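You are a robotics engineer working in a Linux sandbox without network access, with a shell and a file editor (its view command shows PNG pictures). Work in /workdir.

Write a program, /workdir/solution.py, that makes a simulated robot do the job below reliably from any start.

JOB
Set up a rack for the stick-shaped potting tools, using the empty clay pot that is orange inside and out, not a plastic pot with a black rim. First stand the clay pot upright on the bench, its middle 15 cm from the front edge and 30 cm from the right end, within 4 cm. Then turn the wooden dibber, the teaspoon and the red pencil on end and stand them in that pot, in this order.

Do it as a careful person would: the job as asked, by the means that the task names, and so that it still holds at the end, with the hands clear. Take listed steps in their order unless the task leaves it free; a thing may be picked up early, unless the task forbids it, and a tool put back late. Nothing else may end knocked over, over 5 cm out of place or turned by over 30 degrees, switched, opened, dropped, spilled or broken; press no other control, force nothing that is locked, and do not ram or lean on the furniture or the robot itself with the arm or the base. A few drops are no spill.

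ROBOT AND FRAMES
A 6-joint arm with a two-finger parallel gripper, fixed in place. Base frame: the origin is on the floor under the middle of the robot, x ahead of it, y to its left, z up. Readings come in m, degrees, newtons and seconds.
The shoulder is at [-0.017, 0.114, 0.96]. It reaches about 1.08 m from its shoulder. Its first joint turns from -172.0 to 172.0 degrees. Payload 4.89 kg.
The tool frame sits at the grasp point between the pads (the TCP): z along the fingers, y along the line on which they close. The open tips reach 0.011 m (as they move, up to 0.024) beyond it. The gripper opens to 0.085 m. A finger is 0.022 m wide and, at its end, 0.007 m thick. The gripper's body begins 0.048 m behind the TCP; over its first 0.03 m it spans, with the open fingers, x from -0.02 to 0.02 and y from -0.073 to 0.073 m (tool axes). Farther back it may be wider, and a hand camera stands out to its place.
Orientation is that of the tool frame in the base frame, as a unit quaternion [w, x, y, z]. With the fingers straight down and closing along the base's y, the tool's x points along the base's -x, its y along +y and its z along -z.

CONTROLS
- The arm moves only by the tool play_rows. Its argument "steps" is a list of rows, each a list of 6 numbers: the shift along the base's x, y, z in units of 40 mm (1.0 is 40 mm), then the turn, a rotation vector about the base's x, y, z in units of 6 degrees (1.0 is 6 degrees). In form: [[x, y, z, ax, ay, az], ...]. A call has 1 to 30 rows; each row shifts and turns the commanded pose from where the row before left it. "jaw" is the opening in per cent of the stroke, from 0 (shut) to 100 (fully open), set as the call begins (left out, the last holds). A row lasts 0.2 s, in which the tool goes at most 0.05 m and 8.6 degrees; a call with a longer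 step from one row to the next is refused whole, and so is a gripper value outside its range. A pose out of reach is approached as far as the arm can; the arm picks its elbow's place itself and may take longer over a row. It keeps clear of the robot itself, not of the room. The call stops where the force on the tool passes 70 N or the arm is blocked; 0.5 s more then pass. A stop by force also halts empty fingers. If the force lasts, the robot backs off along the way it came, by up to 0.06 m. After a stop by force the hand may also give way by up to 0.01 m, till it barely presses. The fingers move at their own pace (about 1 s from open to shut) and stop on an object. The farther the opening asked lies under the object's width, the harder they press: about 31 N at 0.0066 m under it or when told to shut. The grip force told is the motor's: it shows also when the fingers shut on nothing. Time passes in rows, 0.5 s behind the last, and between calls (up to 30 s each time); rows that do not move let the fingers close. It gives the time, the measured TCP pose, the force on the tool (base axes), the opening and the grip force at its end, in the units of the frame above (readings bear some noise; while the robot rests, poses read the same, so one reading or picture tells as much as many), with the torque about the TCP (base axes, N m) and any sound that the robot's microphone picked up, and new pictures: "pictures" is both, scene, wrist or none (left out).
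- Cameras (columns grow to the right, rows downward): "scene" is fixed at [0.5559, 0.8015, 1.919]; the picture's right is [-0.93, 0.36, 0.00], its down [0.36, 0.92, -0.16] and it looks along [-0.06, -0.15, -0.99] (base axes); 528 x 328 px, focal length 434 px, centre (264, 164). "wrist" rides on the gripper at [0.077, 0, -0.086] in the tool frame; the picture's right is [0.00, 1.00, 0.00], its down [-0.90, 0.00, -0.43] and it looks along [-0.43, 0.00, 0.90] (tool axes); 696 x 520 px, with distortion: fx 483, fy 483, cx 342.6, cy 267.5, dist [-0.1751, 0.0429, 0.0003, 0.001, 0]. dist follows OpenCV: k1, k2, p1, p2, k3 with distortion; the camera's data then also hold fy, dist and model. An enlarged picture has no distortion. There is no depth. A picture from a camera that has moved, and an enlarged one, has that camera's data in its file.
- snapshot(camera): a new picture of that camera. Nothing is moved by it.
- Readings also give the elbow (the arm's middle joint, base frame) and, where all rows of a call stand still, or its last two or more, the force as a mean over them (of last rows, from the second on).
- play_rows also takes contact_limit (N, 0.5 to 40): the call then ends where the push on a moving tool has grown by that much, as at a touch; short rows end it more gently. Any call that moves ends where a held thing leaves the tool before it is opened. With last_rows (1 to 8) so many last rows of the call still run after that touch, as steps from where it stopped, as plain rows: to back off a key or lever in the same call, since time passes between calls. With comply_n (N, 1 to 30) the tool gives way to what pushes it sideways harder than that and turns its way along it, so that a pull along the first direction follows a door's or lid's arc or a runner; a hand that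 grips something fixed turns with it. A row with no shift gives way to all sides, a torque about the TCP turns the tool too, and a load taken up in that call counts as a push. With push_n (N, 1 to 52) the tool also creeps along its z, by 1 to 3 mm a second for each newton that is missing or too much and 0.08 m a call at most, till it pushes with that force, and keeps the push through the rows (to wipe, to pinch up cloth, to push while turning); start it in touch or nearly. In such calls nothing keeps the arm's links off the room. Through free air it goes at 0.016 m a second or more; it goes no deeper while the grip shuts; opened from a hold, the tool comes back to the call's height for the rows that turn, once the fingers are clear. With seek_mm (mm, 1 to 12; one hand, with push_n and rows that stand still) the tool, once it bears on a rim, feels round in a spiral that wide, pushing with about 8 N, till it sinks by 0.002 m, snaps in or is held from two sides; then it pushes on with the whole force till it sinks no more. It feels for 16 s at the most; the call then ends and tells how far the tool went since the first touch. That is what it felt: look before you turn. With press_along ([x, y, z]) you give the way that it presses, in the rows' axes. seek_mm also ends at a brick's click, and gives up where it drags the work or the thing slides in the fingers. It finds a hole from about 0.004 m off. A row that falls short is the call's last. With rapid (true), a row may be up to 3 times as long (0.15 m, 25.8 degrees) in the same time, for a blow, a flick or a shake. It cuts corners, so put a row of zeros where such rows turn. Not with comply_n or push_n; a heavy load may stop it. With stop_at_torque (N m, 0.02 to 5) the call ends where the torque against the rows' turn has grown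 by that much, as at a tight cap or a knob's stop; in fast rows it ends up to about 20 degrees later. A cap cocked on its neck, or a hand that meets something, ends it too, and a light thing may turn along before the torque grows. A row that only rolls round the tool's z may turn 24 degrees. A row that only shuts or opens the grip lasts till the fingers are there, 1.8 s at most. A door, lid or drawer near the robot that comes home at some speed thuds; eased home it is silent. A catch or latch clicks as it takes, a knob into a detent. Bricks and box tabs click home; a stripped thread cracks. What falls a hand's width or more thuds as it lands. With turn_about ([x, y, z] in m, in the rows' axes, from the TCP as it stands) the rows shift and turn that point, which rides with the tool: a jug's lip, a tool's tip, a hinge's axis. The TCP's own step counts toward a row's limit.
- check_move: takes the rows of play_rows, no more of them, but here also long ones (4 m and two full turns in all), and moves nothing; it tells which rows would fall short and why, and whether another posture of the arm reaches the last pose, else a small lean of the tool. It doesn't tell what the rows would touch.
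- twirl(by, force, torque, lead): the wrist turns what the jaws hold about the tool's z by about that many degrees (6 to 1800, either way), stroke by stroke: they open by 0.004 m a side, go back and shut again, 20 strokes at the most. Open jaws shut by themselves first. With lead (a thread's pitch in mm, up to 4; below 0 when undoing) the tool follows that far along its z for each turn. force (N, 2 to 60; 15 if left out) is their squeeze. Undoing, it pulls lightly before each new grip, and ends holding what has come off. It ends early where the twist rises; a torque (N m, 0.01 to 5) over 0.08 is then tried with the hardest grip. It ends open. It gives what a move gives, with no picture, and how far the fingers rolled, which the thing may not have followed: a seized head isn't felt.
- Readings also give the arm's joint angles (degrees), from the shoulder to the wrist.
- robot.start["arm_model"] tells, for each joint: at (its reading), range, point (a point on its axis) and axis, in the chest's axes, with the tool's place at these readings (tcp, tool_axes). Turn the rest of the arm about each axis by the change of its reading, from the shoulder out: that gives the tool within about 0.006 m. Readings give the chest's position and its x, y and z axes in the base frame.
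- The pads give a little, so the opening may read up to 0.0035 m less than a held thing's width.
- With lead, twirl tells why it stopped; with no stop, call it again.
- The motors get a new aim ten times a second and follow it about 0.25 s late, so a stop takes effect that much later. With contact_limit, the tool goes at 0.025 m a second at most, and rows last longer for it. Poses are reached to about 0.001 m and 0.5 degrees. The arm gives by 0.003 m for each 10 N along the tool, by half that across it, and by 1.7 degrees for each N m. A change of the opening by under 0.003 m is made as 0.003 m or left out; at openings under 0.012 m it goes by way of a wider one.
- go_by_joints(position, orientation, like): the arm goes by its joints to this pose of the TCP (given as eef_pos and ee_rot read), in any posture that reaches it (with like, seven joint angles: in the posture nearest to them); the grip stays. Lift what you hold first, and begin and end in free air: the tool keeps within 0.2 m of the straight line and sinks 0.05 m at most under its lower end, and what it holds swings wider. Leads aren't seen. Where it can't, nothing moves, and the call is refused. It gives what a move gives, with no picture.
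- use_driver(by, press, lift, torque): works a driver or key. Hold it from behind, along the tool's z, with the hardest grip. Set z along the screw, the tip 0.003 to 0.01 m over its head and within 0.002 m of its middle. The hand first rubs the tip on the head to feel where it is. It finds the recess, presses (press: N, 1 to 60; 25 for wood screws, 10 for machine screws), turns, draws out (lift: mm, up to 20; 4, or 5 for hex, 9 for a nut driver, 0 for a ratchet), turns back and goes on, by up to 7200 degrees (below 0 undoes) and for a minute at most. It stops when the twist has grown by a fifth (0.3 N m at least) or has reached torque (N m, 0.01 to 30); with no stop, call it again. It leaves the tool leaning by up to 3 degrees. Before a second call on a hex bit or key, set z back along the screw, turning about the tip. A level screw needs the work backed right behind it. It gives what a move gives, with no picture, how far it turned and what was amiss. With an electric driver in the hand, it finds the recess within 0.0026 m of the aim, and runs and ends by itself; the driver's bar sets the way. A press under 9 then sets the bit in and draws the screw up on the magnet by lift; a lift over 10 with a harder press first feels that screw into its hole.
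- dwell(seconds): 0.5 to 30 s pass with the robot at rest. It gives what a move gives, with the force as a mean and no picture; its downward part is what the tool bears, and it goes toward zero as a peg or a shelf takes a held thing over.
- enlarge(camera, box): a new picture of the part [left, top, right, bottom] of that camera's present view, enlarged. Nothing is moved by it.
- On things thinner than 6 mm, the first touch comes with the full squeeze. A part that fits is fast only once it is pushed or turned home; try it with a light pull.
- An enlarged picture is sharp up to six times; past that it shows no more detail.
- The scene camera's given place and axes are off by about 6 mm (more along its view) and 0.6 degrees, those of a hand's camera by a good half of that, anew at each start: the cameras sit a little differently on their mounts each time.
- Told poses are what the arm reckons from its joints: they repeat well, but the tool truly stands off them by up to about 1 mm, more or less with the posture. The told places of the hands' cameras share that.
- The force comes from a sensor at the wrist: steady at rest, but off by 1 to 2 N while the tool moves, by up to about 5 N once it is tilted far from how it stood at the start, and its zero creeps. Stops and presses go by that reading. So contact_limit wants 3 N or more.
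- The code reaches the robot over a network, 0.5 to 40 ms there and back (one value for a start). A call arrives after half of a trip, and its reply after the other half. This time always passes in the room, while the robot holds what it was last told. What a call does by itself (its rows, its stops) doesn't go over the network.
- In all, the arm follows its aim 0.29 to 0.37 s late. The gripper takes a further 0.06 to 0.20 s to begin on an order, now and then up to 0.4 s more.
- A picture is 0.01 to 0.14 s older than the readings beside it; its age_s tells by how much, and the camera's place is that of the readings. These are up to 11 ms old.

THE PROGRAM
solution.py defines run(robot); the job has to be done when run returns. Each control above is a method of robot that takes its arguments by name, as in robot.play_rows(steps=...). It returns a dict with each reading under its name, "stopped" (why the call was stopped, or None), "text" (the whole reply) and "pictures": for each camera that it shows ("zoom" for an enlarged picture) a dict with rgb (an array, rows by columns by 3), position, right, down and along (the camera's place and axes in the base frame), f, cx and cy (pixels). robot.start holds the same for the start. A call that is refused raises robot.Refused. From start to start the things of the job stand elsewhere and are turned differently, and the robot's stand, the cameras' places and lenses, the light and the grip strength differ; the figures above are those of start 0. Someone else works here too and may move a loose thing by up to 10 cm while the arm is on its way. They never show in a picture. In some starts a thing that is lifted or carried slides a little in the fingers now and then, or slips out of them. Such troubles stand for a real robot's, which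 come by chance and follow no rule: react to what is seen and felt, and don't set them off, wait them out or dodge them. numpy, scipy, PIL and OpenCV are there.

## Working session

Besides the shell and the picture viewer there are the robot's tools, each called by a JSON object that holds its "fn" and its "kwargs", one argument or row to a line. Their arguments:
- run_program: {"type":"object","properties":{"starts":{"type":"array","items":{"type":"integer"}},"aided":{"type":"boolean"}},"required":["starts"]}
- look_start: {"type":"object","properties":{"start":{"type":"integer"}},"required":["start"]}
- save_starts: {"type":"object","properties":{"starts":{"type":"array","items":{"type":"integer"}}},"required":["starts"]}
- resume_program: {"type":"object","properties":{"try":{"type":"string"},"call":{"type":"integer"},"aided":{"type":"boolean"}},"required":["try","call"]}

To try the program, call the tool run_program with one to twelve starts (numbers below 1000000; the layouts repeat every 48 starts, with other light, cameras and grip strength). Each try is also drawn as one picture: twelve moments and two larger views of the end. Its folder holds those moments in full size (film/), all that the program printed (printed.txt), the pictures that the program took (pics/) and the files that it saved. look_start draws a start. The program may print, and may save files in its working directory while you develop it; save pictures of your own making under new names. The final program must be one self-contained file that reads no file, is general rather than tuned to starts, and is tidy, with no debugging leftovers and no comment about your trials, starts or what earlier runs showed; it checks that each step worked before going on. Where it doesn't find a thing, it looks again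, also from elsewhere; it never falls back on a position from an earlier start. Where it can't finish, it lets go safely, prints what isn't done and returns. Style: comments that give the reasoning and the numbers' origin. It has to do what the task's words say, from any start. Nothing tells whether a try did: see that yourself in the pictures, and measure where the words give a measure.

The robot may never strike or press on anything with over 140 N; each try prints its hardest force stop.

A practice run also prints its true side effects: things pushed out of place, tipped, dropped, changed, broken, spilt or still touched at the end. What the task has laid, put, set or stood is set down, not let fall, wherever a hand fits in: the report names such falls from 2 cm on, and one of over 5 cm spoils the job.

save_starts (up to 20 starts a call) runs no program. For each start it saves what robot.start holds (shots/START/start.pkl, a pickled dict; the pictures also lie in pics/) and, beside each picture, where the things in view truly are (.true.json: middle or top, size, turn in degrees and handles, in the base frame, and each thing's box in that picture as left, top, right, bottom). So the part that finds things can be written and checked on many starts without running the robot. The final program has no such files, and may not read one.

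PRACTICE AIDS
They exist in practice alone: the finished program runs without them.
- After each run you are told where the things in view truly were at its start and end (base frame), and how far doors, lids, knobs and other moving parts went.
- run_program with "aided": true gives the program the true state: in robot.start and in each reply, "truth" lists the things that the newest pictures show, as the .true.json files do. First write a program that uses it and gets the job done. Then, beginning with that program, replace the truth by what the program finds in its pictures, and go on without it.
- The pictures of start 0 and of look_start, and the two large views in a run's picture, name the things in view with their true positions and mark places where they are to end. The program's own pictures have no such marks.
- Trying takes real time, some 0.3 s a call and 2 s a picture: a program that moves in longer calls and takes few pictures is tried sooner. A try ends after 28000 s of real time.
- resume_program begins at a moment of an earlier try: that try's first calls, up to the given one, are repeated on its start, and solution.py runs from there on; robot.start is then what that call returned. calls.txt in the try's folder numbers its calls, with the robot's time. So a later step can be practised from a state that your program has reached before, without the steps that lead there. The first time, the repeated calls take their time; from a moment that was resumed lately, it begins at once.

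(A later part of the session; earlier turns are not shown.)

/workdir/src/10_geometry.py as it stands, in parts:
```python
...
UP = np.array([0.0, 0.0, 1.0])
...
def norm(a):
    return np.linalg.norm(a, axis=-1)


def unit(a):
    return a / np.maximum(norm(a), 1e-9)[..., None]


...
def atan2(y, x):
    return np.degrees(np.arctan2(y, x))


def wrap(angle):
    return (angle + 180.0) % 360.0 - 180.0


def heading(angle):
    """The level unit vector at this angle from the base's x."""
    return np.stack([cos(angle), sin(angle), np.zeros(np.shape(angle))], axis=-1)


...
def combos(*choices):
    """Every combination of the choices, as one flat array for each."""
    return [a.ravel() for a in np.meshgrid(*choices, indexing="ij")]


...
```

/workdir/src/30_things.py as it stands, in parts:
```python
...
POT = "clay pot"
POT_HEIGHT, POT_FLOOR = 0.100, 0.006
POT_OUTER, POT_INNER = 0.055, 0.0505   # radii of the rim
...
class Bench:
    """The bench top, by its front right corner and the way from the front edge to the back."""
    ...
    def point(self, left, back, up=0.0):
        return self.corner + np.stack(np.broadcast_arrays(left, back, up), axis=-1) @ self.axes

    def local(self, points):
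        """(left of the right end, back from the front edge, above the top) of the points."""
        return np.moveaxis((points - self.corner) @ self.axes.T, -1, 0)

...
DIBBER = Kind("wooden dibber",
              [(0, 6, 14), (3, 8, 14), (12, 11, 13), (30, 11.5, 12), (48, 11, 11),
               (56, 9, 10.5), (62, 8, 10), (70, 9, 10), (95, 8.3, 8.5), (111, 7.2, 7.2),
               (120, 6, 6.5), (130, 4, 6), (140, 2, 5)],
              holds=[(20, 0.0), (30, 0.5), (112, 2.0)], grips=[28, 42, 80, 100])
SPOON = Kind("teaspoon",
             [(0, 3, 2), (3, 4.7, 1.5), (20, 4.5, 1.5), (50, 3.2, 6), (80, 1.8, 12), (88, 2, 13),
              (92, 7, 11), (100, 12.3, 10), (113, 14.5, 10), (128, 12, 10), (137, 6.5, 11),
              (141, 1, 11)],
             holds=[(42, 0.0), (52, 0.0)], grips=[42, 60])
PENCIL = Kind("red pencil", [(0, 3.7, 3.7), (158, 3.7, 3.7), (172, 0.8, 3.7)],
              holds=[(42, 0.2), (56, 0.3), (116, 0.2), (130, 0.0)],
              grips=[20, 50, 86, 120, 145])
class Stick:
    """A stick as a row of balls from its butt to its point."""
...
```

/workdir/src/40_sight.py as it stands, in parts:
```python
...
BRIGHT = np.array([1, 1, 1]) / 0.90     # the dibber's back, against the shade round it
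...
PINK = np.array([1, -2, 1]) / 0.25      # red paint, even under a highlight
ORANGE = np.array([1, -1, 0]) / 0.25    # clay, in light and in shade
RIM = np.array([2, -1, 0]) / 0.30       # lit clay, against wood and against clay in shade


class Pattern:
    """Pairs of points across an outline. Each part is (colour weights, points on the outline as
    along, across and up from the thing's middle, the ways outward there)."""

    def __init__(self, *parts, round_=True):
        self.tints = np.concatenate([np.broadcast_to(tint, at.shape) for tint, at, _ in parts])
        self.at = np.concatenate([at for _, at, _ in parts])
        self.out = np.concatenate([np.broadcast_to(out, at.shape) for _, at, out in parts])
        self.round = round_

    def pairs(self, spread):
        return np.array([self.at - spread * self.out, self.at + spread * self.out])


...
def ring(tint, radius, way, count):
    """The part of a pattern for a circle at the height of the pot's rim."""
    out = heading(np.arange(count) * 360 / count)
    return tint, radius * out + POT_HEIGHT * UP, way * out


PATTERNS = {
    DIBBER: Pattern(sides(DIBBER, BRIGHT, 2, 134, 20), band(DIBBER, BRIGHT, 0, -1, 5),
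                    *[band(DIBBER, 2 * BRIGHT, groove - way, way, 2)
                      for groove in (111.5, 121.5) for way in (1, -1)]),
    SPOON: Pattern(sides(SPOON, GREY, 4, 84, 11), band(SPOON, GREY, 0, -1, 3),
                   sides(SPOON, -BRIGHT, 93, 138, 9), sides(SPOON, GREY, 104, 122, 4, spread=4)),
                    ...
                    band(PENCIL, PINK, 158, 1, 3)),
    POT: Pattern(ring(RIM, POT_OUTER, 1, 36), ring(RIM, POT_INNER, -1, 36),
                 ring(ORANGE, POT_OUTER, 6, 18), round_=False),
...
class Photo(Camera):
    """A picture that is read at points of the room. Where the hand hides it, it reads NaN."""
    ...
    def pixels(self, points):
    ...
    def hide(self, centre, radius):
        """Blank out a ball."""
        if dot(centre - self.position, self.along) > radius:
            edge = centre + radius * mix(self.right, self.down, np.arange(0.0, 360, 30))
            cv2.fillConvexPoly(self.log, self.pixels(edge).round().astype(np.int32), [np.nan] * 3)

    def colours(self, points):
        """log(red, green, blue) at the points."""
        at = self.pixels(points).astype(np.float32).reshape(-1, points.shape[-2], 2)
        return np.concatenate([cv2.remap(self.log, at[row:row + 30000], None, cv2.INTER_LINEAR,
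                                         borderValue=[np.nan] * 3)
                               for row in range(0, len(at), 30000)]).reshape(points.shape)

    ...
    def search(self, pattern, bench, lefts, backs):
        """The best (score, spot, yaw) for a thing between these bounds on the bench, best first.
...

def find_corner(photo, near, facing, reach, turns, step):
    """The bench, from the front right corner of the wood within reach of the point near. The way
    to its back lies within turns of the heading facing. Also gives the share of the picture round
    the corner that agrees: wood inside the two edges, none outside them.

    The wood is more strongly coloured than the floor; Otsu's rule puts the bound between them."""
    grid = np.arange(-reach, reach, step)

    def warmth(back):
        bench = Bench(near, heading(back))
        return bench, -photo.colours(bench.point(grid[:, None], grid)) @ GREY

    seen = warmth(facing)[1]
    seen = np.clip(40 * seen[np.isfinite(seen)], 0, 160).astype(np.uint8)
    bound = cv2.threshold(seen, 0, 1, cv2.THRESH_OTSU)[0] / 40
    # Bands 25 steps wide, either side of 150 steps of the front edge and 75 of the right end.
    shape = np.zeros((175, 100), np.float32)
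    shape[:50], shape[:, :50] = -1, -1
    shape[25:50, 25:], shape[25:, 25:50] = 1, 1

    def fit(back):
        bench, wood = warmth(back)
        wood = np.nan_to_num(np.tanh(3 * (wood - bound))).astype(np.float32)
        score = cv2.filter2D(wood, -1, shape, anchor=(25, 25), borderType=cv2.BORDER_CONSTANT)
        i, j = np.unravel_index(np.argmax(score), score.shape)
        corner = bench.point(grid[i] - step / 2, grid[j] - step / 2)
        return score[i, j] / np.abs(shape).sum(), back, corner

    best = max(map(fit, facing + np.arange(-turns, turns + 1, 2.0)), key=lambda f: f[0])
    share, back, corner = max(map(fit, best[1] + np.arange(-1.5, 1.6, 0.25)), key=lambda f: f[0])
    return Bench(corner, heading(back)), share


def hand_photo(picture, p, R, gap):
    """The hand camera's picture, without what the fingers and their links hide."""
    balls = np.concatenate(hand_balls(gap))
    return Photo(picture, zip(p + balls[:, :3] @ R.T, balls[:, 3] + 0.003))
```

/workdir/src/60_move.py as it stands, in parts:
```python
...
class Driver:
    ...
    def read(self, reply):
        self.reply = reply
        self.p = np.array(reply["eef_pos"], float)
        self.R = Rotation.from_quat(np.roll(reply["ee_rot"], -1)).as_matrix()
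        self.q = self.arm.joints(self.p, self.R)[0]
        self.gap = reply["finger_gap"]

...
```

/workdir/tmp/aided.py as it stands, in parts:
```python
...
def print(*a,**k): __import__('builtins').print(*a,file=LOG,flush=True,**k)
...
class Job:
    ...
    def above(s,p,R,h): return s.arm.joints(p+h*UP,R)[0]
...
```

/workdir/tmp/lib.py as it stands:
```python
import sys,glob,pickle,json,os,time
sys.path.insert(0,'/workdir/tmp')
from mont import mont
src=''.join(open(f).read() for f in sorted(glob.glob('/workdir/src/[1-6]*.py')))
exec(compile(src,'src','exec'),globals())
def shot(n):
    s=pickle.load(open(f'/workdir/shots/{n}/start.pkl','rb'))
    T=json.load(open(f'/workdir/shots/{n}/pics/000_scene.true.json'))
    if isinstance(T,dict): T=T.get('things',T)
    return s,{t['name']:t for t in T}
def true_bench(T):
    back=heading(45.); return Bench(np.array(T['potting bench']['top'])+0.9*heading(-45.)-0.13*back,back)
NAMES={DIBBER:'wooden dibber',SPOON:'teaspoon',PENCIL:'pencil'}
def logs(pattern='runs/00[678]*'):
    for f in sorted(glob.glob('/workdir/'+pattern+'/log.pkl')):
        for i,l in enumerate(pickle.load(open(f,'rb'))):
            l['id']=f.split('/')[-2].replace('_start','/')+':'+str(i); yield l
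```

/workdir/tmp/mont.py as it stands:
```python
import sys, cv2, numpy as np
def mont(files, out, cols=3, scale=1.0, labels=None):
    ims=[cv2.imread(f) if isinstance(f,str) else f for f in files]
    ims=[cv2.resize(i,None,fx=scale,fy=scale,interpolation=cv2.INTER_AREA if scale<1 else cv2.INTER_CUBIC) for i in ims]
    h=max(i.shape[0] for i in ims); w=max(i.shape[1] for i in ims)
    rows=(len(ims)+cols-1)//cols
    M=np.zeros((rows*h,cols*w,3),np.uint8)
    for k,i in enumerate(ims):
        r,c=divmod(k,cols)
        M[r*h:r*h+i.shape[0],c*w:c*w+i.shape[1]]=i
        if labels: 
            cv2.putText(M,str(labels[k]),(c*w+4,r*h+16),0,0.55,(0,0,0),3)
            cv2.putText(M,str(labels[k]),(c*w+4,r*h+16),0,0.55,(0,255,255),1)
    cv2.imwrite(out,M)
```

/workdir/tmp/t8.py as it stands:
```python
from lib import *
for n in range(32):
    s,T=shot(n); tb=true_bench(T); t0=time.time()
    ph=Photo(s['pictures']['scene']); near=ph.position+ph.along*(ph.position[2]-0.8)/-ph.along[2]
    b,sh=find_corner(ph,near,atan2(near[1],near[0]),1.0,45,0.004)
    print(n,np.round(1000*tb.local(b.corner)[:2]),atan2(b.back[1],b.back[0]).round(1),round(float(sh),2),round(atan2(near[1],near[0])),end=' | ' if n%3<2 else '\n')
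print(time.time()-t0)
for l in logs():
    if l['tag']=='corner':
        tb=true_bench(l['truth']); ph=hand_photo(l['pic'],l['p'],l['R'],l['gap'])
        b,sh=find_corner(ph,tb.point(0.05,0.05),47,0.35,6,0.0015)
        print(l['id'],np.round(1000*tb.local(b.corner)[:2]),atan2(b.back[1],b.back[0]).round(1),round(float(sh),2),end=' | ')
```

```bash
cd /workdir && cat > tmp/t9.py <<'E'
from lib import *
def st(ph,b,l,k,q):
    v=ph.colours(b.point(np.arange(*l,0.004)[:,None],np.arange(*k,0.004)))@np.array([1,0,-1]); return np.nanpercentile(v,q).round(2) if np.isfinite(v).any() else None
def row(n,ph,b):
    al=ph.log@np.array([1,0,-1])
    print(n,'wood',st(ph,b,(0.02,0.9),(0.02,0.25),[10,50]),'front',st(ph,b,(0,0.9),(-0.12,-0.02),[50,90]),'right',st(ph,b,(-0.1,-0.02),(0,0.25),[50,90]),'all',np.nanpercentile(al,[75,85,92]).round(2))
for n in range(0,32,2):
    s,T=shot(n); row(n,Photo(s['pictures']['scene']),true_bench(T))
for l in logs():
    if l['tag']=='corner': row(l['id'],hand_photo(l['pic'],l['p'],l['R'],l['gap']),true_bench(l['truth']))
E
python3 tmp/t9.py
```

```text
0 wood [0.49 0.53] front [0.26 0.36] right [0.31 0.34] all [0.51 0.55 0.59]
2 wood [0.43 0.48] front [0.28 0.39] right [0.28 0.32] all [0.38 0.47 0.53]
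4 wood [0.56 0.62] front [0.39 0.56] right [0.45 0.48] all [0.6  0.65 0.72]
6 wood [0.53 0.58] front [0.35 0.49] right [0.38 0.41] all [0.55 0.6  0.68]
8 wood [0.48 0.53] front [0.24 0.36] right [0.15 0.24] all [0.47 0.53 0.6 ]
10 wood [0.43 0.48] front [0.15 0.33] right [0.23 0.24] all [0.42 0.49 0.55]
12 wood [0.4  0.45] front [0.16 0.29] right [0.21 0.23] all [0.39 0.47 0.56]
14 wood [0.4  0.45] front [0.23 0.63] right [0.25 0.27] all [0.43 0.48 0.55]
16 wood [0.42 0.46] front [0.12 0.29] right [0.23 0.24] all [0.39 0.47 0.55]
18 wood [0.51 0.56] front [0.28 0.4 ] right [0.31 0.33] all [0.47 0.54 0.62]
20 wood [0.44 0.49] front [0.38 0.72] right [0.28 0.32] all [0.49 0.55 0.62]
22 wood [0.46 0.5 ] front [0.21 0.34] right [0.25 0.27] all [0.42 0.47 0.56]
24 wood [0.39 0.43] front [0.14 0.24] right None all [0.35 0.43 0.47]
26 wood [0.39 0.43] front [0.21 0.26] right [0.23 0.24] all [0.39 0.44 0.47]
28 wood [0.34 0.38] front [0.11 0.21] right [0.09 0.12] all [0.32 0.38 0.44]
30 wood [0.56 0.61] front [0.29 0.43] right [0.31 0.35] all [0.53 0.61 0.69]
006/4:4 wood [0.56 0.6 ] front [0.49 0.55] right [0.47 0.51] all [0.61 0.63 0.65]
007/21:4 wood [0.36 0.4 ] front [0.27 0.38] right [0.21 0.23] all [0.41 0.44 0.48]
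007/23:4 wood [0.54 0.59] front [0.43 0.52] right [0.41 0.45] all [0.59 0.61 0.63]
007/28:4 wood [0.31 0.35] front [0.22 0.31] right [0.15 0.18] all [0.36 0.39 0.44]
008/1:4 wood [0.48 0.52] front [0.39 0.46] right [0.35 0.39] all [0.53 0.54 0.56]
008/13:4 wood [0.54 0.58] front [0.42 0.53] right [0.39 0.43] all [0.59 0.61 0.64]
008/2:4 wood [0.3  0.34] front [0.11 0.23] right [0.18 0.21] all [0.34 0.36 0.38]
008/28:4 wood [0.31 0.35] front [0.22 0.31] right [0.15 0.18] all [0.36 0.39 0.44]
008/3:4 wood [0.47 0.51] front [0.24 0.44] right [0.3  0.37] all [0.51 0.53 0.55]
008/5:4 wood [0.51 0.56] front [0.44 0.5 ] right [0.34 0.39] all [0.57 0.61 0.67]
008/7:4 wood [0.48 0.52] front [0.28 0.42] right [0.34 0.37] all [0.53 0.54 0.56]
008/9:4 wood [0.41 0.45] front [0.17 0.36] right [0.25 0.3 ] all [0.45 0.47 0.49]
```

```bash
cd /workdir && cat > tmp/t9.py <<'E'
from lib import *
def px(ph,b,l,k):
    v=ph.colours(b.point(np.arange(*l,0.004)[:,None],np.arange(*k,0.004))).reshape(-1,3); return v[np.isfinite(v[:,0])]
D=[]
for n in range(32):
    s,T=shot(n)
    if n not in(3,14,20,25): D.append((Photo(s['pictures']['scene']),true_bench(T)))
for l in logs():
    if l['tag']=='corner': D.append((hand_photo(l['pic'],l['p'],l['R'],l['gap']),true_bench(l['truth'])))
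S=[(px(ph,b,(0.02,0.9),(0.02,0.12)),np.vstack([px(ph,b,(0,0.9),(-0.12,-0.025)),px(ph,b,(-0.1,-0.025),(0,0.25))])) for ph,b in D]
for g in(-1,-0.5,0,0.5,1,2):
  for br in (0,0.03,0.06):
    w=np.array([1,0,-1])+g*np.array([0.5,-1,0.5])+br/3
    d=[(np.percentile(a@w,10)-np.percentile(b@w,90))/(np.median(a@w)-np.median(b@w)) for a,b in S]
    gap=[(np.median(a@w)-np.median(b@w)) for a,b in S]
    print(g,br,np.percentile(d,[0,10,50]).round(2),np.percentile(gap,[0,50,100]).round(2))
E
python3 tmp/t9.py
```

```text
-1 0 [-0.66 -0.1   0.3 ] [0.12 0.22 0.32]
-1 0.03 [-0.46  0.04  0.38] [0.14 0.23 0.32]
-1 0.06 [-0.28  0.17  0.46] [0.15 0.23 0.32]
-0.5 0 [-0.6  -0.09  0.33] [0.13 0.22 0.31]
-0.5 0.03 [-0.4   0.06  0.4 ] [0.14 0.23 0.31]
-0.5 0.06 [-0.22  0.18  0.47] [0.16 0.23 0.31]
0 0 [-0.53 -0.06  0.36] [0.13 0.22 0.31]
0 0.03 [-0.34  0.1   0.42] [0.14 0.22 0.31]
0 0.06 [-0.17  0.21  0.49] [0.16 0.23 0.3 ]
0.5 0 [-0.47 -0.02  0.36] [0.13 0.21 0.3 ]
0.5 0.03 [-0.28  0.13  0.43] [0.14 0.22 0.3 ]
0.5 0.06 [-0.12  0.22  0.5 ] [0.16 0.23 0.3 ]
1 0 [-0.42  0.01  0.37] [0.13 0.21 0.3 ]
1 0.03 [-0.24  0.15  0.44] [0.15 0.22 0.3 ]
1 0.06 [-0.07  0.24  0.51] [0.16 0.23 0.29]
2 0 [-0.35 -0.04  0.36] [0.14 0.21 0.29]
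2 0.03 [-0.17  0.1   0.43] [0.15 0.22 0.29]
2 0.06 [-0.02  0.22  0.49] [0.17 0.23 0.28]
```

```bash
cd /workdir && python3 - <<'E'
s=open('src/40_sight.py').read()
a=s.index("def find_corner"); b=s.index("def hand_photo")
s=s[:a]+'''def find_corner(photo, near, facing, reach, turns, step):
    """The bench, by the front right corner of the wood within reach of the point near; the way
    to its back lies within turns of the heading facing. Also gives how well the picture agrees,
    from 0 to 1: wood inside the two edges, none outside them."""
    grid = np.arange(-reach, reach, step)
    # The bench is the warmest large thing in view; the floor is 0.15 to 0.3 cooler.
    bound = np.nanpercentile(photo.log @ WARM, 85) - 0.11
    # Bands 25 steps wide, either side of 150 steps of the front edge and 60 of the right end.
    shape = np.zeros((175, 85), np.float32)
    shape[:50], shape[:, :50] = -1, -1
    shape[25:50, 25:], shape[25:, 25:50] = 1, 1

    def fit(back):
        plane = Bench(near, heading(back))
        points = plane.point(grid[:, None] , grid)
        wood = np.nan_to_num(np.tanh((photo.colours(points) @ WARM - bound) / 0.05))
        score = cv2.filter2D(wood, -1, shape, anchor=(25, 25), borderType=cv2.BORDER_CONSTANT)
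        # The robot stands at the bench: before its front edge, and left of its right end.
        left, ahead, _ = plane.local(np.zeros(3))
        score[(grid > left), :] = score[:, (grid < ahead + 0.3) | (grid > ahead + 1.0)] = 0
        i, j = np.unravel_index(np.argmax(score), score.shape)
        return score[i, j] / np.abs(shape).sum(), back, points[i, j] - step / 2 * (plane.left + plane.back)

    best = max(map(fit, facing + np.arange(-turns, turns + 1, 2.0)), key=lambda f: f[0])
    share, back, corner = max(map(fit, best[1] + np.arange(-1.5, 1.6, 0.25)), key=lambda f: f[0])
    return Bench(corner, heading(back)), share


'''+s[b:]
s=s.replace("\n\nclass Pattern:","\nWARM = np.array([1.53, -0.97, -0.47])   # not scaled: the bench's wood, against the floor\n\n\nclass Pattern:",1).replace("shade\n\nWARM","shade\nWARM")
open('src/40_sight.py','w').write(s)
E
python3 tmp/t8.py
```

```text
0 [-13.  -1.] 44.9 0.94 52 | 1 [ 29. -70.] 38.8 0.72 50 | 2 [  0. -14.] 45.3 0.78 60
3 [-97. 157.] 86.4 0.69 45 | 4 [-6.  5.] 45.3 0.81 48 | 5 [ 126. -133.] 28.4 0.69 60
6 [4. 7.] 44.9 0.78 54 | 7 [16. -8.] 45.4 0.81 54 | 8 [ 3. -7.] 44.1 0.82 54
9 [-38.  32.] 59.1 0.77 53 | 10 [-3. -3.] 44.8 0.94 56 | 11 [ 7. -0.] 44.9 0.92 46
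12 [  2. -10.] 44.9 0.89 58 | 13 [ 1. -1.] 44.7 0.92 53 | 14 [-69. 196.] 87.5 0.69 41
15 [-14.  13.] 46.3 0.91 56 | 16 [6. 0.] 44.4 0.92 54 | 17 [-35.  20.] 54.1 0.76 52
18 [ -6. -15.] 44.1 0.82 48 | 19 [ -2. -17.] 44.4 0.69 55 | 20 [431. -54.] 45.2 0.7 49
21 [-9. -6.] 45.2 0.76 59 | 22 [16.  5.] 44.9 0.9 58 | 23 [-3. -2.] 44.8 0.91 58
24 [236. -43.] 38.7 0.7 51 | 25 [-92. 146.] 86.3 0.73 44 | 26 [ 9. -1.] 45.3 0.92 56
27 [-4. -4.] 44.9 0.88 51 | 28 [ -4. -14.] 44.5 0.93 51 | 29 [-10.   4.] 45.6 0.91 58
30 [ 3. -8.] 43.7 0.94 50 | 31 [ 6. -4.] 45.0 0.93 50 | 1.5318470001220703
006/4:4 [2. 3.] 45.8 0.86 | 007/21:4 [-3.  2.] 48.0 0.74 | 007/23:4 [7. 4.] 45.0 0.89 | 007/28:4 [-1. -3.] 45.5 0.81 | 008/1:4 [1. 2.] 45.2 0.83 | 008/13:4 [1. 4.] 47.0 0.8 | 008/2:4 [-2.  4.] 45.2 0.92 | 008/28:4 [-1. -3.] 45.5 0.81 | 008/3:4 [ 7. -2.] 45.2 0.81 | 008/5:4 [1. 6.] 46.0 0.73 | 008/7:4 [-1.  3.] 45.5 0.91 | 008/9:4 [2. 1.] 45.2 0.89 | 
```

```bash
cd /workdir && python3 - <<'E'
s=open('src/40_sight.py').read()
a=s.index("def find_corner"); b=s.index("def hand_photo")
s=s[:a]+'''def find_corner(photo, near, facing, reach, turns, step):
    """The bench, by the front right corner of the wood within reach of the point near; the way
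    to its back lies within turns of the heading facing. Also gives how well the picture agrees,
    from 0 to 1: wood inside the two edges, none outside them."""
    grid = np.arange(-reach, reach, step)

    def plan(back):
        return photo.colours(Bench(near, heading(back)).point(grid[:, None], grid))

    def straightness(back):
        """Greatest where the edge, the planks and their grain run exactly along the rows."""
        return np.sum(np.nansum(np.tanh(np.diff(plan(back) @ BRIGHT, axis=1)), axis=0) ** 2)

    back = max(facing + np.arange(-turns, turns + 0.1, 1.0), key=straightness)
    back = max(back + np.arange(-0.8, 0.9, 0.2), key=straightness)
    plane = Bench(near, heading(back))
    # The bench is the warmest large thing in view; the floor is 0.15 to 0.3 cooler.
    bound = np.nanpercentile(photo.log @ WARM, 85) - BOUND
    wood = np.nan_to_num(np.tanh((plan(back) @ WARM - bound) / SOFT))
    # Bands 15 steps wide, either side of 150 steps of the front edge and 60 of the right end.
    W=BANDW
    shape = np.zeros((150+W, 60+W), np.float32)
    shape[:W], shape[:, :W] = -1, -1
    shape[W:2*W, W:], shape[W:, W:2*W] = 1, 1
    score = cv2.filter2D(wood, -1, shape, anchor=(W, W), borderType=cv2.BORDER_CONSTANT)
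    # The robot stands at the bench: before its front edge, and left of its right end.
    left, ahead, _ = plane.local(np.zeros(3))
    score[grid > left] = score[:, (grid < ahead + 0.3) | (grid > ahead + 1.0)] = 0
    i, j = np.unravel_index(np.argmax(score), score.shape)
    return (Bench(plane.point(grid[i] - step / 2, grid[j] - step / 2), plane.back),
            score[i, j] / np.abs(shape).sum())


'''+s[b:]
open('src/40_sight.py','w').write(s)
E
cat > tmp/t8.py <<'E'
from lib import *
import lib
for lib.BOUND,lib.SOFT,lib.BANDW in [(0.11,0.05,15),(0.11,0.1,15),(0.09,0.08,25),(0.09,0.08,10)]:
  out=[]
  for n in range(32):
    s,T=shot(n); tb=true_bench(T); t0=time.time()
    ph=Photo(s['pictures']['scene']); near=ph.position+ph.along*(ph.position[2]-0.8)/-ph.along[2]
    b,sh=find_corner(ph,near,atan2(near[1],near[0]),0.9,30,0.004)
    out.append([n,*1000*tb.local(b.corner)[:2],atan2(b.back[1],b.back[0])-45,sh])
  out=np.array(out); print(lib.BOUND,lib.SOFT,lib.BANDW,'yaw',np.abs(out[:,3]).max(),'share',out[:,4].min(),out[np.abs(out[:,1:3]).max(1)>20].round(2).tolist())
  out=[]
  for l in logs():
    if l['tag']=='corner':
        tb=true_bench(l['truth']); ph=hand_photo(l['pic'],l['p'],l['R'],l['gap'])
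        b,sh=find_corner(ph,tb.point(0.05,0.05),47,0.35,4,0.0015)
        out.append([*1000*tb.local(b.corner)[:2],atan2(b.back[1],b.back[0])-45,sh])
  print('   wrist',np.abs(out).max(0),np.min(out,0)[3])
E
python3 tmp/t8.py
```

```text
0.11 0.05 15 yaw 1.4903056744884466 share 0.6051753712894585 [[3.0, 390.19, -70.64, -0.37, 0.61], [14.0, 453.75, -46.07, 0.57, 0.64], [20.0, 419.8, -54.52, 0.07, 0.69], [24.0, 444.9, 6.44, -0.16, 0.65], [25.0, 454.02, -105.0, 0.54, 0.7]]
   wrist [7.07393726 3.9268231  0.4        0.92013115] 0.7247056560852
0.11 0.1 15 yaw 1.4903056744884466 share 0.5208270308557855 [[3.0, 390.19, -70.64, -0.37, 0.54], [14.0, 453.75, -46.07, 0.57, 0.57], [20.0, 423.8, -54.52, 0.07, 0.58], [24.0, 444.9, 6.44, -0.16, 0.57], [25.0, 454.02, -105.0, 0.54, 0.64]]
   wrist [7.07393726 3.9268231  0.4        0.76542505] 0.6186108110191741
0.09 0.08 25 yaw 1.4903056744884466 share 0.5415820360190443 [[3.0, 2.2, -73.11, -0.37, 0.54], [5.0, 384.96, -9.47, -1.08, 0.63], [7.0, 21.58, -11.52, -0.3, 0.68], [14.0, 453.79, -42.07, 0.57, 0.57], [19.0, 322.86, -10.95, 0.28, 0.63], [20.0, 447.8, -54.55, 0.07, 0.63], [24.0, 444.9, 6.44, -0.16, 0.62], [25.0, 454.02, -105.0, 0.54, 0.66]]
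   wrist [7.07393726 3.9268231  0.4        0.80862544] 0.6600610720977436
0.09 0.08 10 yaw 1.4903056744884466 share 0.5623038111447534 [[3.0, 390.19, -70.64, -0.37, 0.65], [14.0, 453.79, -42.07, 0.57, 0.58], [20.0, 415.8, -54.51, 0.07, 0.65], [24.0, 444.9, 6.44, -0.16, 0.58], [25.0, 454.02, -105.0, 0.54, 0.65]]
   wrist [7.07393726 3.9268231  0.4        0.79716034] 0.6383059501385747
```

```bash
cd /workdir && python3 - <<'E'
s=open('src/40_sight.py').read()
a=s.index("    # The bench is the warmest large"); b=s.index("def hand_photo")
s=s[:a]+'''    # The bench is the warmest large thing in view; the floor is 0.15 to 0.3 cooler.
    bound = np.nanpercentile(photo.log @ WARM, 85) - 0.11
    wood = np.nan_to_num(np.tanh((plan(back) @ WARM - bound) / 0.05))
    # The front edge: the best step from floor to wood that lies 0.3 to 1 m before the robot.
    rise = np.convolve(wood.sum(axis=0), [1] * 15 + [-1] * 15, "same")
    front = np.argmax(rise * (np.abs(grid - plane.local(np.zeros(3))[1] - 0.65) < 0.35))
    # The right end: where the open strip behind that edge stops being wood.
    strip = wood[:, (grid > grid[front] + 0.02) & (grid < grid[front] + 0.22)].mean(axis=1)
    end = np.argmax(np.cumsum((strip - 0.1)[::-1])[::-1])
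    floor = wood[end:, max(front - 15, 0):front].sum() + wood[max(end - 15, 0):end, front:front + 60].sum()
    return (Bench(plane.point(grid[end] - step / 2, grid[front] - step / 2), plane.back),
            min(wood[end:end + 60, front:front + 15].mean(), -wood[end:end + 60, max(front - 15, 0):front].mean(),
                -wood[max(end - 15, 0):end, front:front + 60].mean()))


'''+s[b:]
s=s.replace("    floor = wood[end:, max(front - 15, 0):front].sum() + wood[max(end - 15, 0):end, front:front + 60].sum()\n","")
open('src/40_sight.py','w').write(s)
s=open('tmp/t8.py').read()
s=s.replace("[(0.11,0.05,15),(0.11,0.1,15),(0.09,0.08,25),(0.09,0.08,10)]","[(0,0,0)]").replace("np.min(out,0)[3]","np.array(out)[:,3].round(2)")
open('tmp/t8.py','w').write(s)
E
python3 tmp/t8.py
```

```text
0 0 0 yaw 1.4903056744884466 share -0.13707360129593754 [[3.0, 2.2, -73.11, -0.37, -0.14], [14.0, 9.82, -37.68, 0.57, 0.01], [20.0, -0.2, -54.02, 0.07, 0.16], [25.0, 98.04, -101.65, 0.54, 0.01]]
   wrist [7.08440915 3.92158712 0.4        0.97556338] [0.92 0.98 0.86 0.9  0.93 0.94 0.86 0.89 0.72 0.46 0.94 0.83]
```

```bash
cd /workdir && python3 - <<'E'
s=open('src/40_sight.py').read()
b=s.index("def hand_photo")
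s=s[:b]+'''def find_standing(photo, kind, pot):
    """(score, stick) for the best fit of a stick standing in the pot, in a picture from above.

    Its sides cut across the pot's rings there, so any step in colour counts: steel mirrors the
    clay. Both sides have to show one, or the side of another stick would do."""
    def fit(point_down, x, y, bearing, short):
        order = slice(None, None, -1 if point_down else 1)
        foot = pot + np.stack([x, y, 0 * x + POT_FLOOR], axis=-1)
        radii = kind.radii[order]
        lean_on = POT_INNER - np.interp(POT_HEIGHT, kind.places, radii) - np.maximum(short, 0)
        up = unit(pot + lean_on[:, None] * heading(bearing) + POT_HEIGHT * UP - foot)
        line = foot[:, None] + kind.places[:, None] * up[:, None]
        across = unit(np.cross(up, photo.position - foot))[:, None]
        steps = [norm(np.subtract(*(photo.colours(line + side * (radii + way)[:, None] * across)
                                    for way in (-0.0015, 0.0015))))[:, 7:-1] for side in (1, -1)]
        score = np.nan_to_num(np.tanh(np.minimum(*steps) / 0.4)).mean(axis=-1)
        score[np.hypot(x, y) > 0.032] = 0
        best = np.argmax(score)
        return score[best], (point_down, x[best], y[best], bearing[best], short[best]), line[best][order]

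    feet, near = np.arange(-0.028, 0.029, 0.007), np.linspace(-1, 1, 5)
    coarse = combos(feet, feet, np.arange(0.0, 360, 3), [0, 0.008])
    down, *found = max((fit(down, *coarse) for down in (True, False)), key=lambda f: f[0])[1]
    score, _, line = fit(down, *combos(*(value + span * near for value, span
                                         in zip(found, (0.005, 0.005, 2, 0.006)))))
    return score, Stick(kind, line)


'''+s[b:]
open('src/40_sight.py','w').write(s)
E
cat > tmp/t10.py <<'E'
from lib import *
ims=[];lab=[]
for l in logs(sys.argv[1] if len(sys.argv)>1 else 'runs/00[678]*'):
    if not(l['tag'].startswith('inpot')): continue
    ph=hand_photo(l['pic'],l['p'],l['R'],l['gap']); b=true_bench(l['truth']); c=b.local(np.array(l['truth']['clay pot']['centre']))
    s,pot,_=ph.search(PATTERNS[POT],b,(c[0]-0.05,c[0]+0.05),(c[1]-0.05,c[1]+0.05))[0]
    im=l['pic']['rgb'][...,::-1].copy(); txt=f'{s:.2f}'; t0=time.time()
    for k,col in((DIBBER,(0,255,0)),(PENCIL,(255,255,0)),(SPOON,(255,0,255))):
        inside=l['truth'][NAMES[k]]['centre'][2]>0.84
        sc,st=find_standing(ph,k,pot); txt+=f' {"+" if inside else "-"}{sc:.2f}'
        if inside:
            for c_,r in zip(st.line,k.radii): ph.hide(c_,r+0.002)
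            for p in ph.pixels(st.line): cv2.circle(im,tuple(p.round().astype(int).tolist()),1,col,-1)
    u,v=ph.pixels(pot+0.1*UP).astype(int); ims.append(cv2.getRectSubPix(im,(230,230),(int(u),int(v)))); lab.append(txt)
print(time.time()-t0)
mont(ims,'tmp/a.png',8,1,lab)
E
python3 tmp/t10.py
```

```text
0.9599776268005371
```

View /workdir/tmp/a.png

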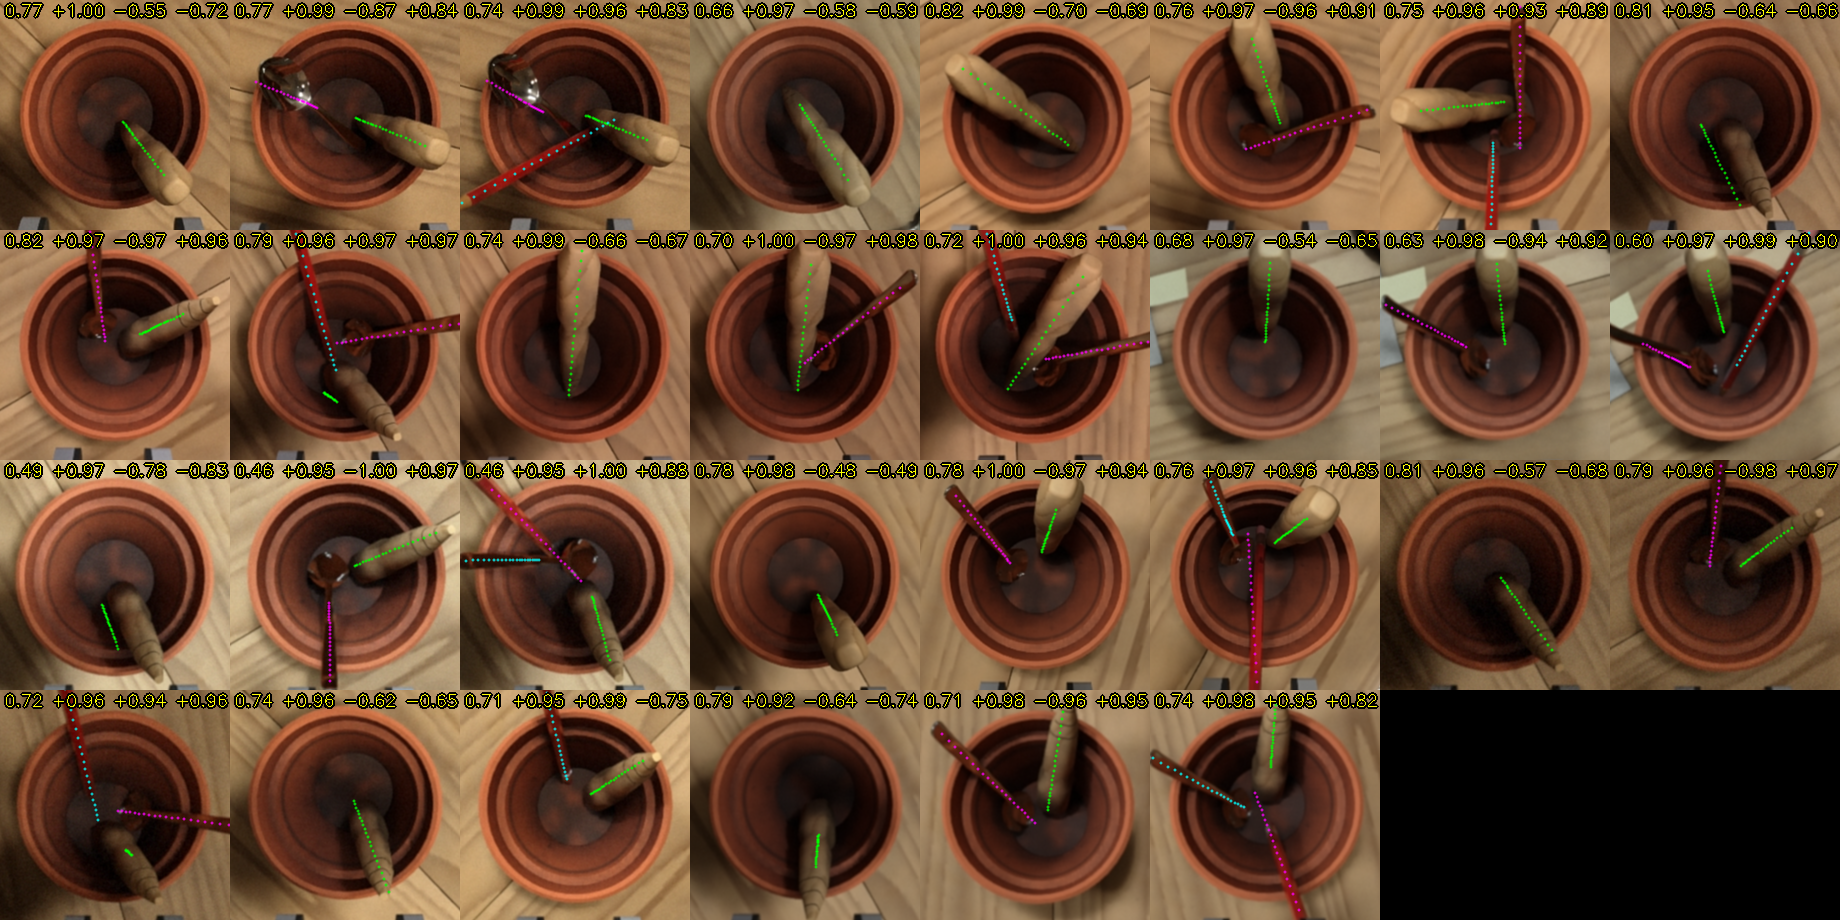

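```bash
cd /workdir && python3 - <<'E'
s=open('src/40_sight.py').read()
a=s.index("def find_standing"); b=s.index("def hand_photo")
s=s[:a]+'''def rim_crossings(photo, pot, kinds):
    """For each of these sticks, (strength, bearing) of the likeliest place where it leans on the
    rim, in a picture from above. The rim looks the same all round, but for the sticks: the dibber
    is paler than clay, the pencil pinker, and the spoon darker (its steel mirrors the inside)."""
    bearing = np.arange(0.0, 360, 2)
    radii = np.array(RADII)[:, None, None]
    rings = photo.colours(pot + radii * heading(bearing) + POT_HEIGHT * UP)
    rings = np.where(np.isnan(rings), np.nanmedian(rings, axis=1, keepdims=True), rings)
    odd = np.mean(rings - ndimage.median_filter(rings, (1, 61, 1), mode="wrap"), axis=0)
    found, free = {}, np.ones(len(bearing))
    for kind, tint, width in ((DIBBER, T1, 14), (PENCIL, T2, 6), (SPOON, T3, 6)):
        if kind in kinds:
            strength = ndimage.uniform_filter1d(odd @ tint, width // 2, mode="wrap") * free
            found[kind] = strength.max(), bearing[np.argmax(strength)]
            if strength.max() > 1:
                free *= np.abs(wrap(bearing - found[kind][1])) > width + 2
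    return found


'''+s[b:]
open('src/40_sight.py','w').write(s)
E
cat > tmp/t10.py <<'E'
from lib import *
import lib
lib.RADII=[0.0515,0.0535]; lib.T1=np.array([-1,1,0])/0.15; lib.T2=PINK*1.25; lib.T3=-BRIGHT
ims=[];lab=[]
for l in logs(sys.argv[1] if len(sys.argv)>1 else 'runs/00[678]*'):
    if not(l['tag'].startswith('inpot') or l['tag']=='pot'): continue
    ph=hand_photo(l['pic'],l['p'],l['R'],l['gap']); b=true_bench(l['truth']); c=b.local(np.array(l['truth']['clay pot']['centre']))
    s,pot,_=ph.search(PATTERNS[POT],b,(c[0]-0.05,c[0]+0.05),(c[1]-0.05,c[1]+0.05))[0]
    im=l['pic']['rgb'][...,::-1].copy(); txt=f'{s:.2f}'; t0=time.time()
    F=rim_crossings(ph,pot,[DIBBER,SPOON,PENCIL])
    for k,col in((DIBBER,(0,255,0)),(PENCIL,(255,255,0)),(SPOON,(255,0,255))):
        inside=l['truth'][NAMES[k]]['centre'][2]>0.84
        sc,be=F[k]; txt+=f' {"+" if inside else "-"}{sc:.1f}'
        if sc>1: cv2.circle(im,tuple(ph.pixels(pot+0.0528*heading(be)+0.1*UP).round().astype(int).tolist()),3,col,-1)
    u,v=ph.pixels(pot+0.1*UP).astype(int); ims.append(cv2.getRectSubPix(im,(200,200),(int(u),int(v)))); lab.append(txt[1:])
mont(ims,'tmp/a.png',9,1,lab)
E
python3 tmp/t10.py
```

```text
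(no output)
```

View /workdir/tmp/a.png

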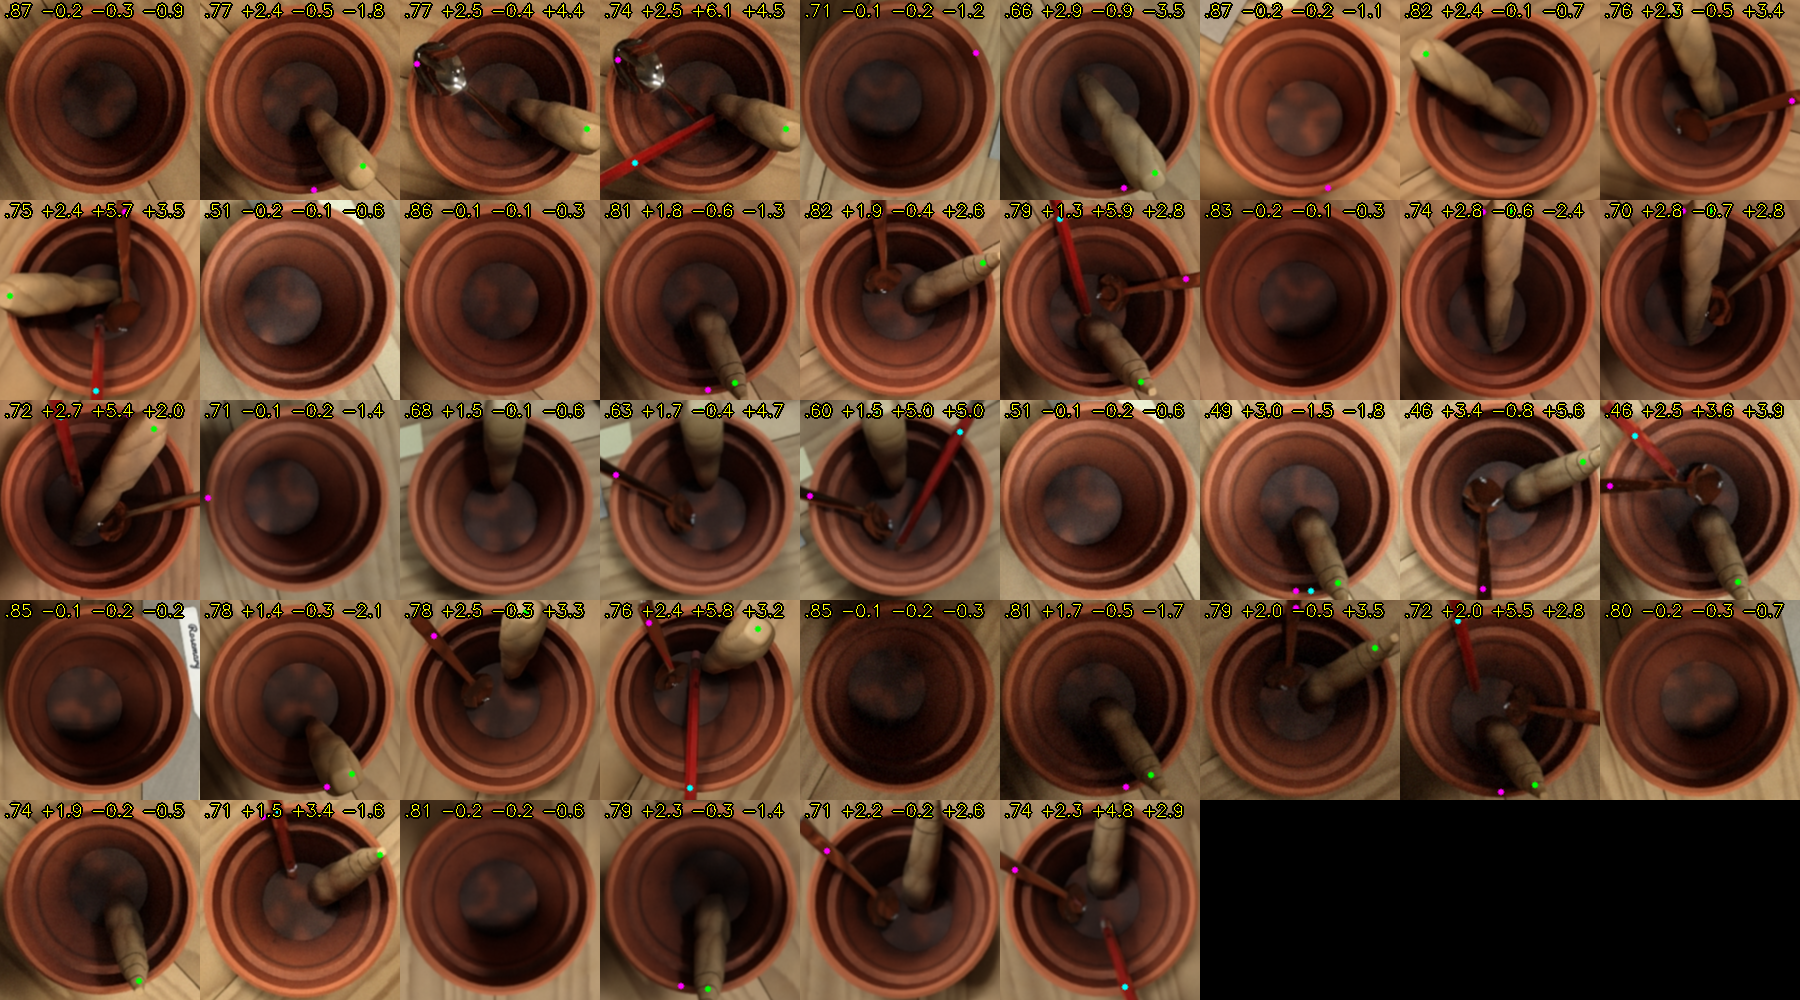

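```bash
cd /workdir && python3 - <<'E'
s=open('src/40_sight.py').read()
a=s.index("def rim_crossings"); b=s.index("def hand_photo")
s=s[:a]+'''def rim_crossings(photo, pot, kinds):
    """The bearings at which these sticks lean on the rim, for those seen in a picture from above.

    The rim looks the same all round, but for the sticks: the dibber is paler than clay, the pencil
    pinker, the spoon darker. Unlike a shadow on the rim, the thin ones also stand out beyond it."""
    bearing = np.arange(0.0, 360, 2)
    found, free = {}, np.ones(len(bearing))
    for kind, tint, radii, width in ((DIBBER, -2 * ORANGE, [0.0528], 7),
                                     (PENCIL, 0.7 * PINK, [0.0528, 0.059], 3),
                                     (SPOON, -BRIGHT, [0.0528, 0.059], 3)):
        rings = photo.colours(pot + np.array(radii)[:, None, None] * heading(bearing) + POT_HEIGHT * UP)
        rings = ndimage.uniform_filter1d(np.nan_to_num(rings @ tint), width, mode="wrap")
        ridge = ndimage.white_tophat(rings, (1, 4 * width), mode="wrap")
        strength = ndimage.maximum_filter1d(ridge, 3, mode="wrap").min(axis=0) * free
        if kind in kinds and strength.max() > THRESH:
            found[kind] = bearing[np.argmax(strength + 0.01 * ridge[0])]
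            free *= np.abs(wrap(bearing - found[kind])) > 2 * width + 2
        DEBUG[kind]=strength.max()
    return found


'''+s[b:]
s=s.replace("RIM = np.array([2, -1, 0]) / 0.30 ","RIM = np.array([3, -2, 0]) / 0.35 ")
s=s.replace("ring(RIM, POT_INNER, -1, 36)","ring(2 * BRIGHT, POT_INNER, -1, 36)")
open('src/40_sight.py','w').write(s)
E
cat > tmp/t10.py <<'E'
from lib import *
import lib
lib.THRESH=1.0; lib.DEBUG={}
ims=[];lab=[]; S={}
for l in logs(sys.argv[1] if len(sys.argv)>1 else 'runs/00[678]*'):
    if not(l['tag'].startswith('inpot') or l['tag']=='pot'): continue
    ph=hand_photo(l['pic'],l['p'],l['R'],l['gap']); b=true_bench(l['truth']); c=b.local(np.array(l['truth']['clay pot']['centre']))
    s,pot,_=ph.search(PATTERNS[POT],b,(c[0]-0.05,c[0]+0.05),(c[1]-0.05,c[1]+0.05))[0]
    F=rim_crossings(ph,pot,[DIBBER,SPOON,PENCIL]); S.setdefault('pot',[]).append(s)
    for k in NAMES:
        inside=l['truth'][NAMES[k]]['centre'][2]>0.84
        S.setdefault((k.name,inside),[]).append(lib.DEBUG[k])
        if inside and k in F:
            d=np.array(l['truth'][NAMES[k]]['centre'])-l['truth']['clay pot']['centre']; S.setdefault((k.name,'err'),[]).append(abs(wrap(F[k]-atan2(d[1],d[0]))))
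for k,v in S.items(): print(k,np.sort(v).round(1 if k!='pot' else 2).tolist())
E
python3 tmp/t10.py; python3 tmp/t6.py 3
```

```text
pot [0.54, 0.56, 0.58, 0.65, 0.66, 0.78, 0.8, 0.81, 0.81, 0.81, 0.81, 0.82, 0.82, 0.83, 0.83, 0.84, 0.84, 0.84, 0.84, 0.84, 0.86, 0.86, 0.86, 0.87, 0.87, 0.87, 0.88, 0.89, 0.9, 0.91, 0.91, 0.92, 0.93, 0.93, 0.94, 0.94, 0.95, 0.95, 0.97, 0.97, 0.98, 0.98]
('wooden dibber', False) [0.1, 0.2, 0.2, 0.2, 0.2, 0.2, 0.3, 0.3, 0.3, 0.3, 0.3, 0.5]
('teaspoon', False) [0.1, 0.1, 0.1, 0.1, 0.1, 0.1, 0.1, 0.1, 0.2, 0.2, 0.2, 0.2, 0.2, 0.2, 0.2, 0.2, 0.2, 0.2, 0.2, 0.3, 0.3, 0.3, 0.4, 1.0]
('red pencil', False) [0.0, 0.0, 0.1, 0.1, 0.1, 0.1, 0.1, 0.1, 0.1, 0.1, 0.1, 0.1, 0.1, 0.1, 0.1, 0.1, 0.1, 0.1, 0.1, 0.1, 0.1, 0.1, 0.1, 0.1, 0.2, 0.2, 0.2, 0.2, 0.3, 0.3, 0.4, 0.5]
('wooden dibber', True) [1.5, 1.7, 1.8, 1.9, 2.0, 2.1, 2.1, 2.4, 2.4, 2.4, 2.5, 2.6, 2.6, 2.6, 2.7, 2.7, 2.8, 2.8, 2.9, 3.0, 3.1, 3.1, 3.1, 3.1, 3.2, 3.2, 3.2, 3.2, 3.3, 3.3]
('wooden dibber', 'err') [0.3, 0.6, 0.7, 0.7, 1.1, 1.1, 1.4, 1.6, 2.2, 2.4, 2.5, 2.6, 2.7, 2.9, 2.9, 3.1, 3.1, 3.2, 3.5, 3.6, 4.5, 4.7, 4.9, 5.5, 6.0, 6.2, 6.5, 8.0, 19.6, 19.6]
('teaspoon', True) [0.8, 0.9, 1.6, 1.9, 2.1, 2.3, 2.4, 2.6, 2.6, 2.6, 2.8, 3.0, 3.2, 3.2, 3.5, 4.4, 4.7, 4.7]
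('red pencil', True) [1.8, 2.3, 2.7, 2.8, 2.9, 3.0, 3.1, 3.2, 3.3, 3.4]
('red pencil', 'err') [0.1, 0.6, 0.7, 1.0, 1.3, 2.9, 3.0, 3.3, 10.0, 11.0]
('teaspoon', 'err') [3.7, 4.8, 4.8, 4.8, 5.4, 5.4, 5.7, 6.4, 6.4, 6.8, 7.0, 7.6, 13.5, 15.8, 24.2, 25.6]
clay pot 34 0.07893875065971823
 true [0.54 0.65 0.66 0.81 0.81 0.81 0.83 0.83 0.84 0.84 0.85 0.86 0.86 0.92 0.92 0.94 0.95 0.95 0.97 0.97 0.98 0.98  nan  nan  nan  nan  nan  nan  nan  nan  nan  nan  nan  nan]
 other [0.53 0.53 0.52 0.51 0.51 0.49 0.48 0.43 0.36 0.34]
 far [0.53 0.53 0.52 0.51 0.51 0.49 0.48 0.43 0.36 0.34]
 err mean [-0.45 -0.23  0.  ] sd [2.64 2.41 0.  ] max [5.09 5.31 0.  ]
   008/28:79 [ 0.54  0.53  0.53 -1.09  1.2   0.  ]
```

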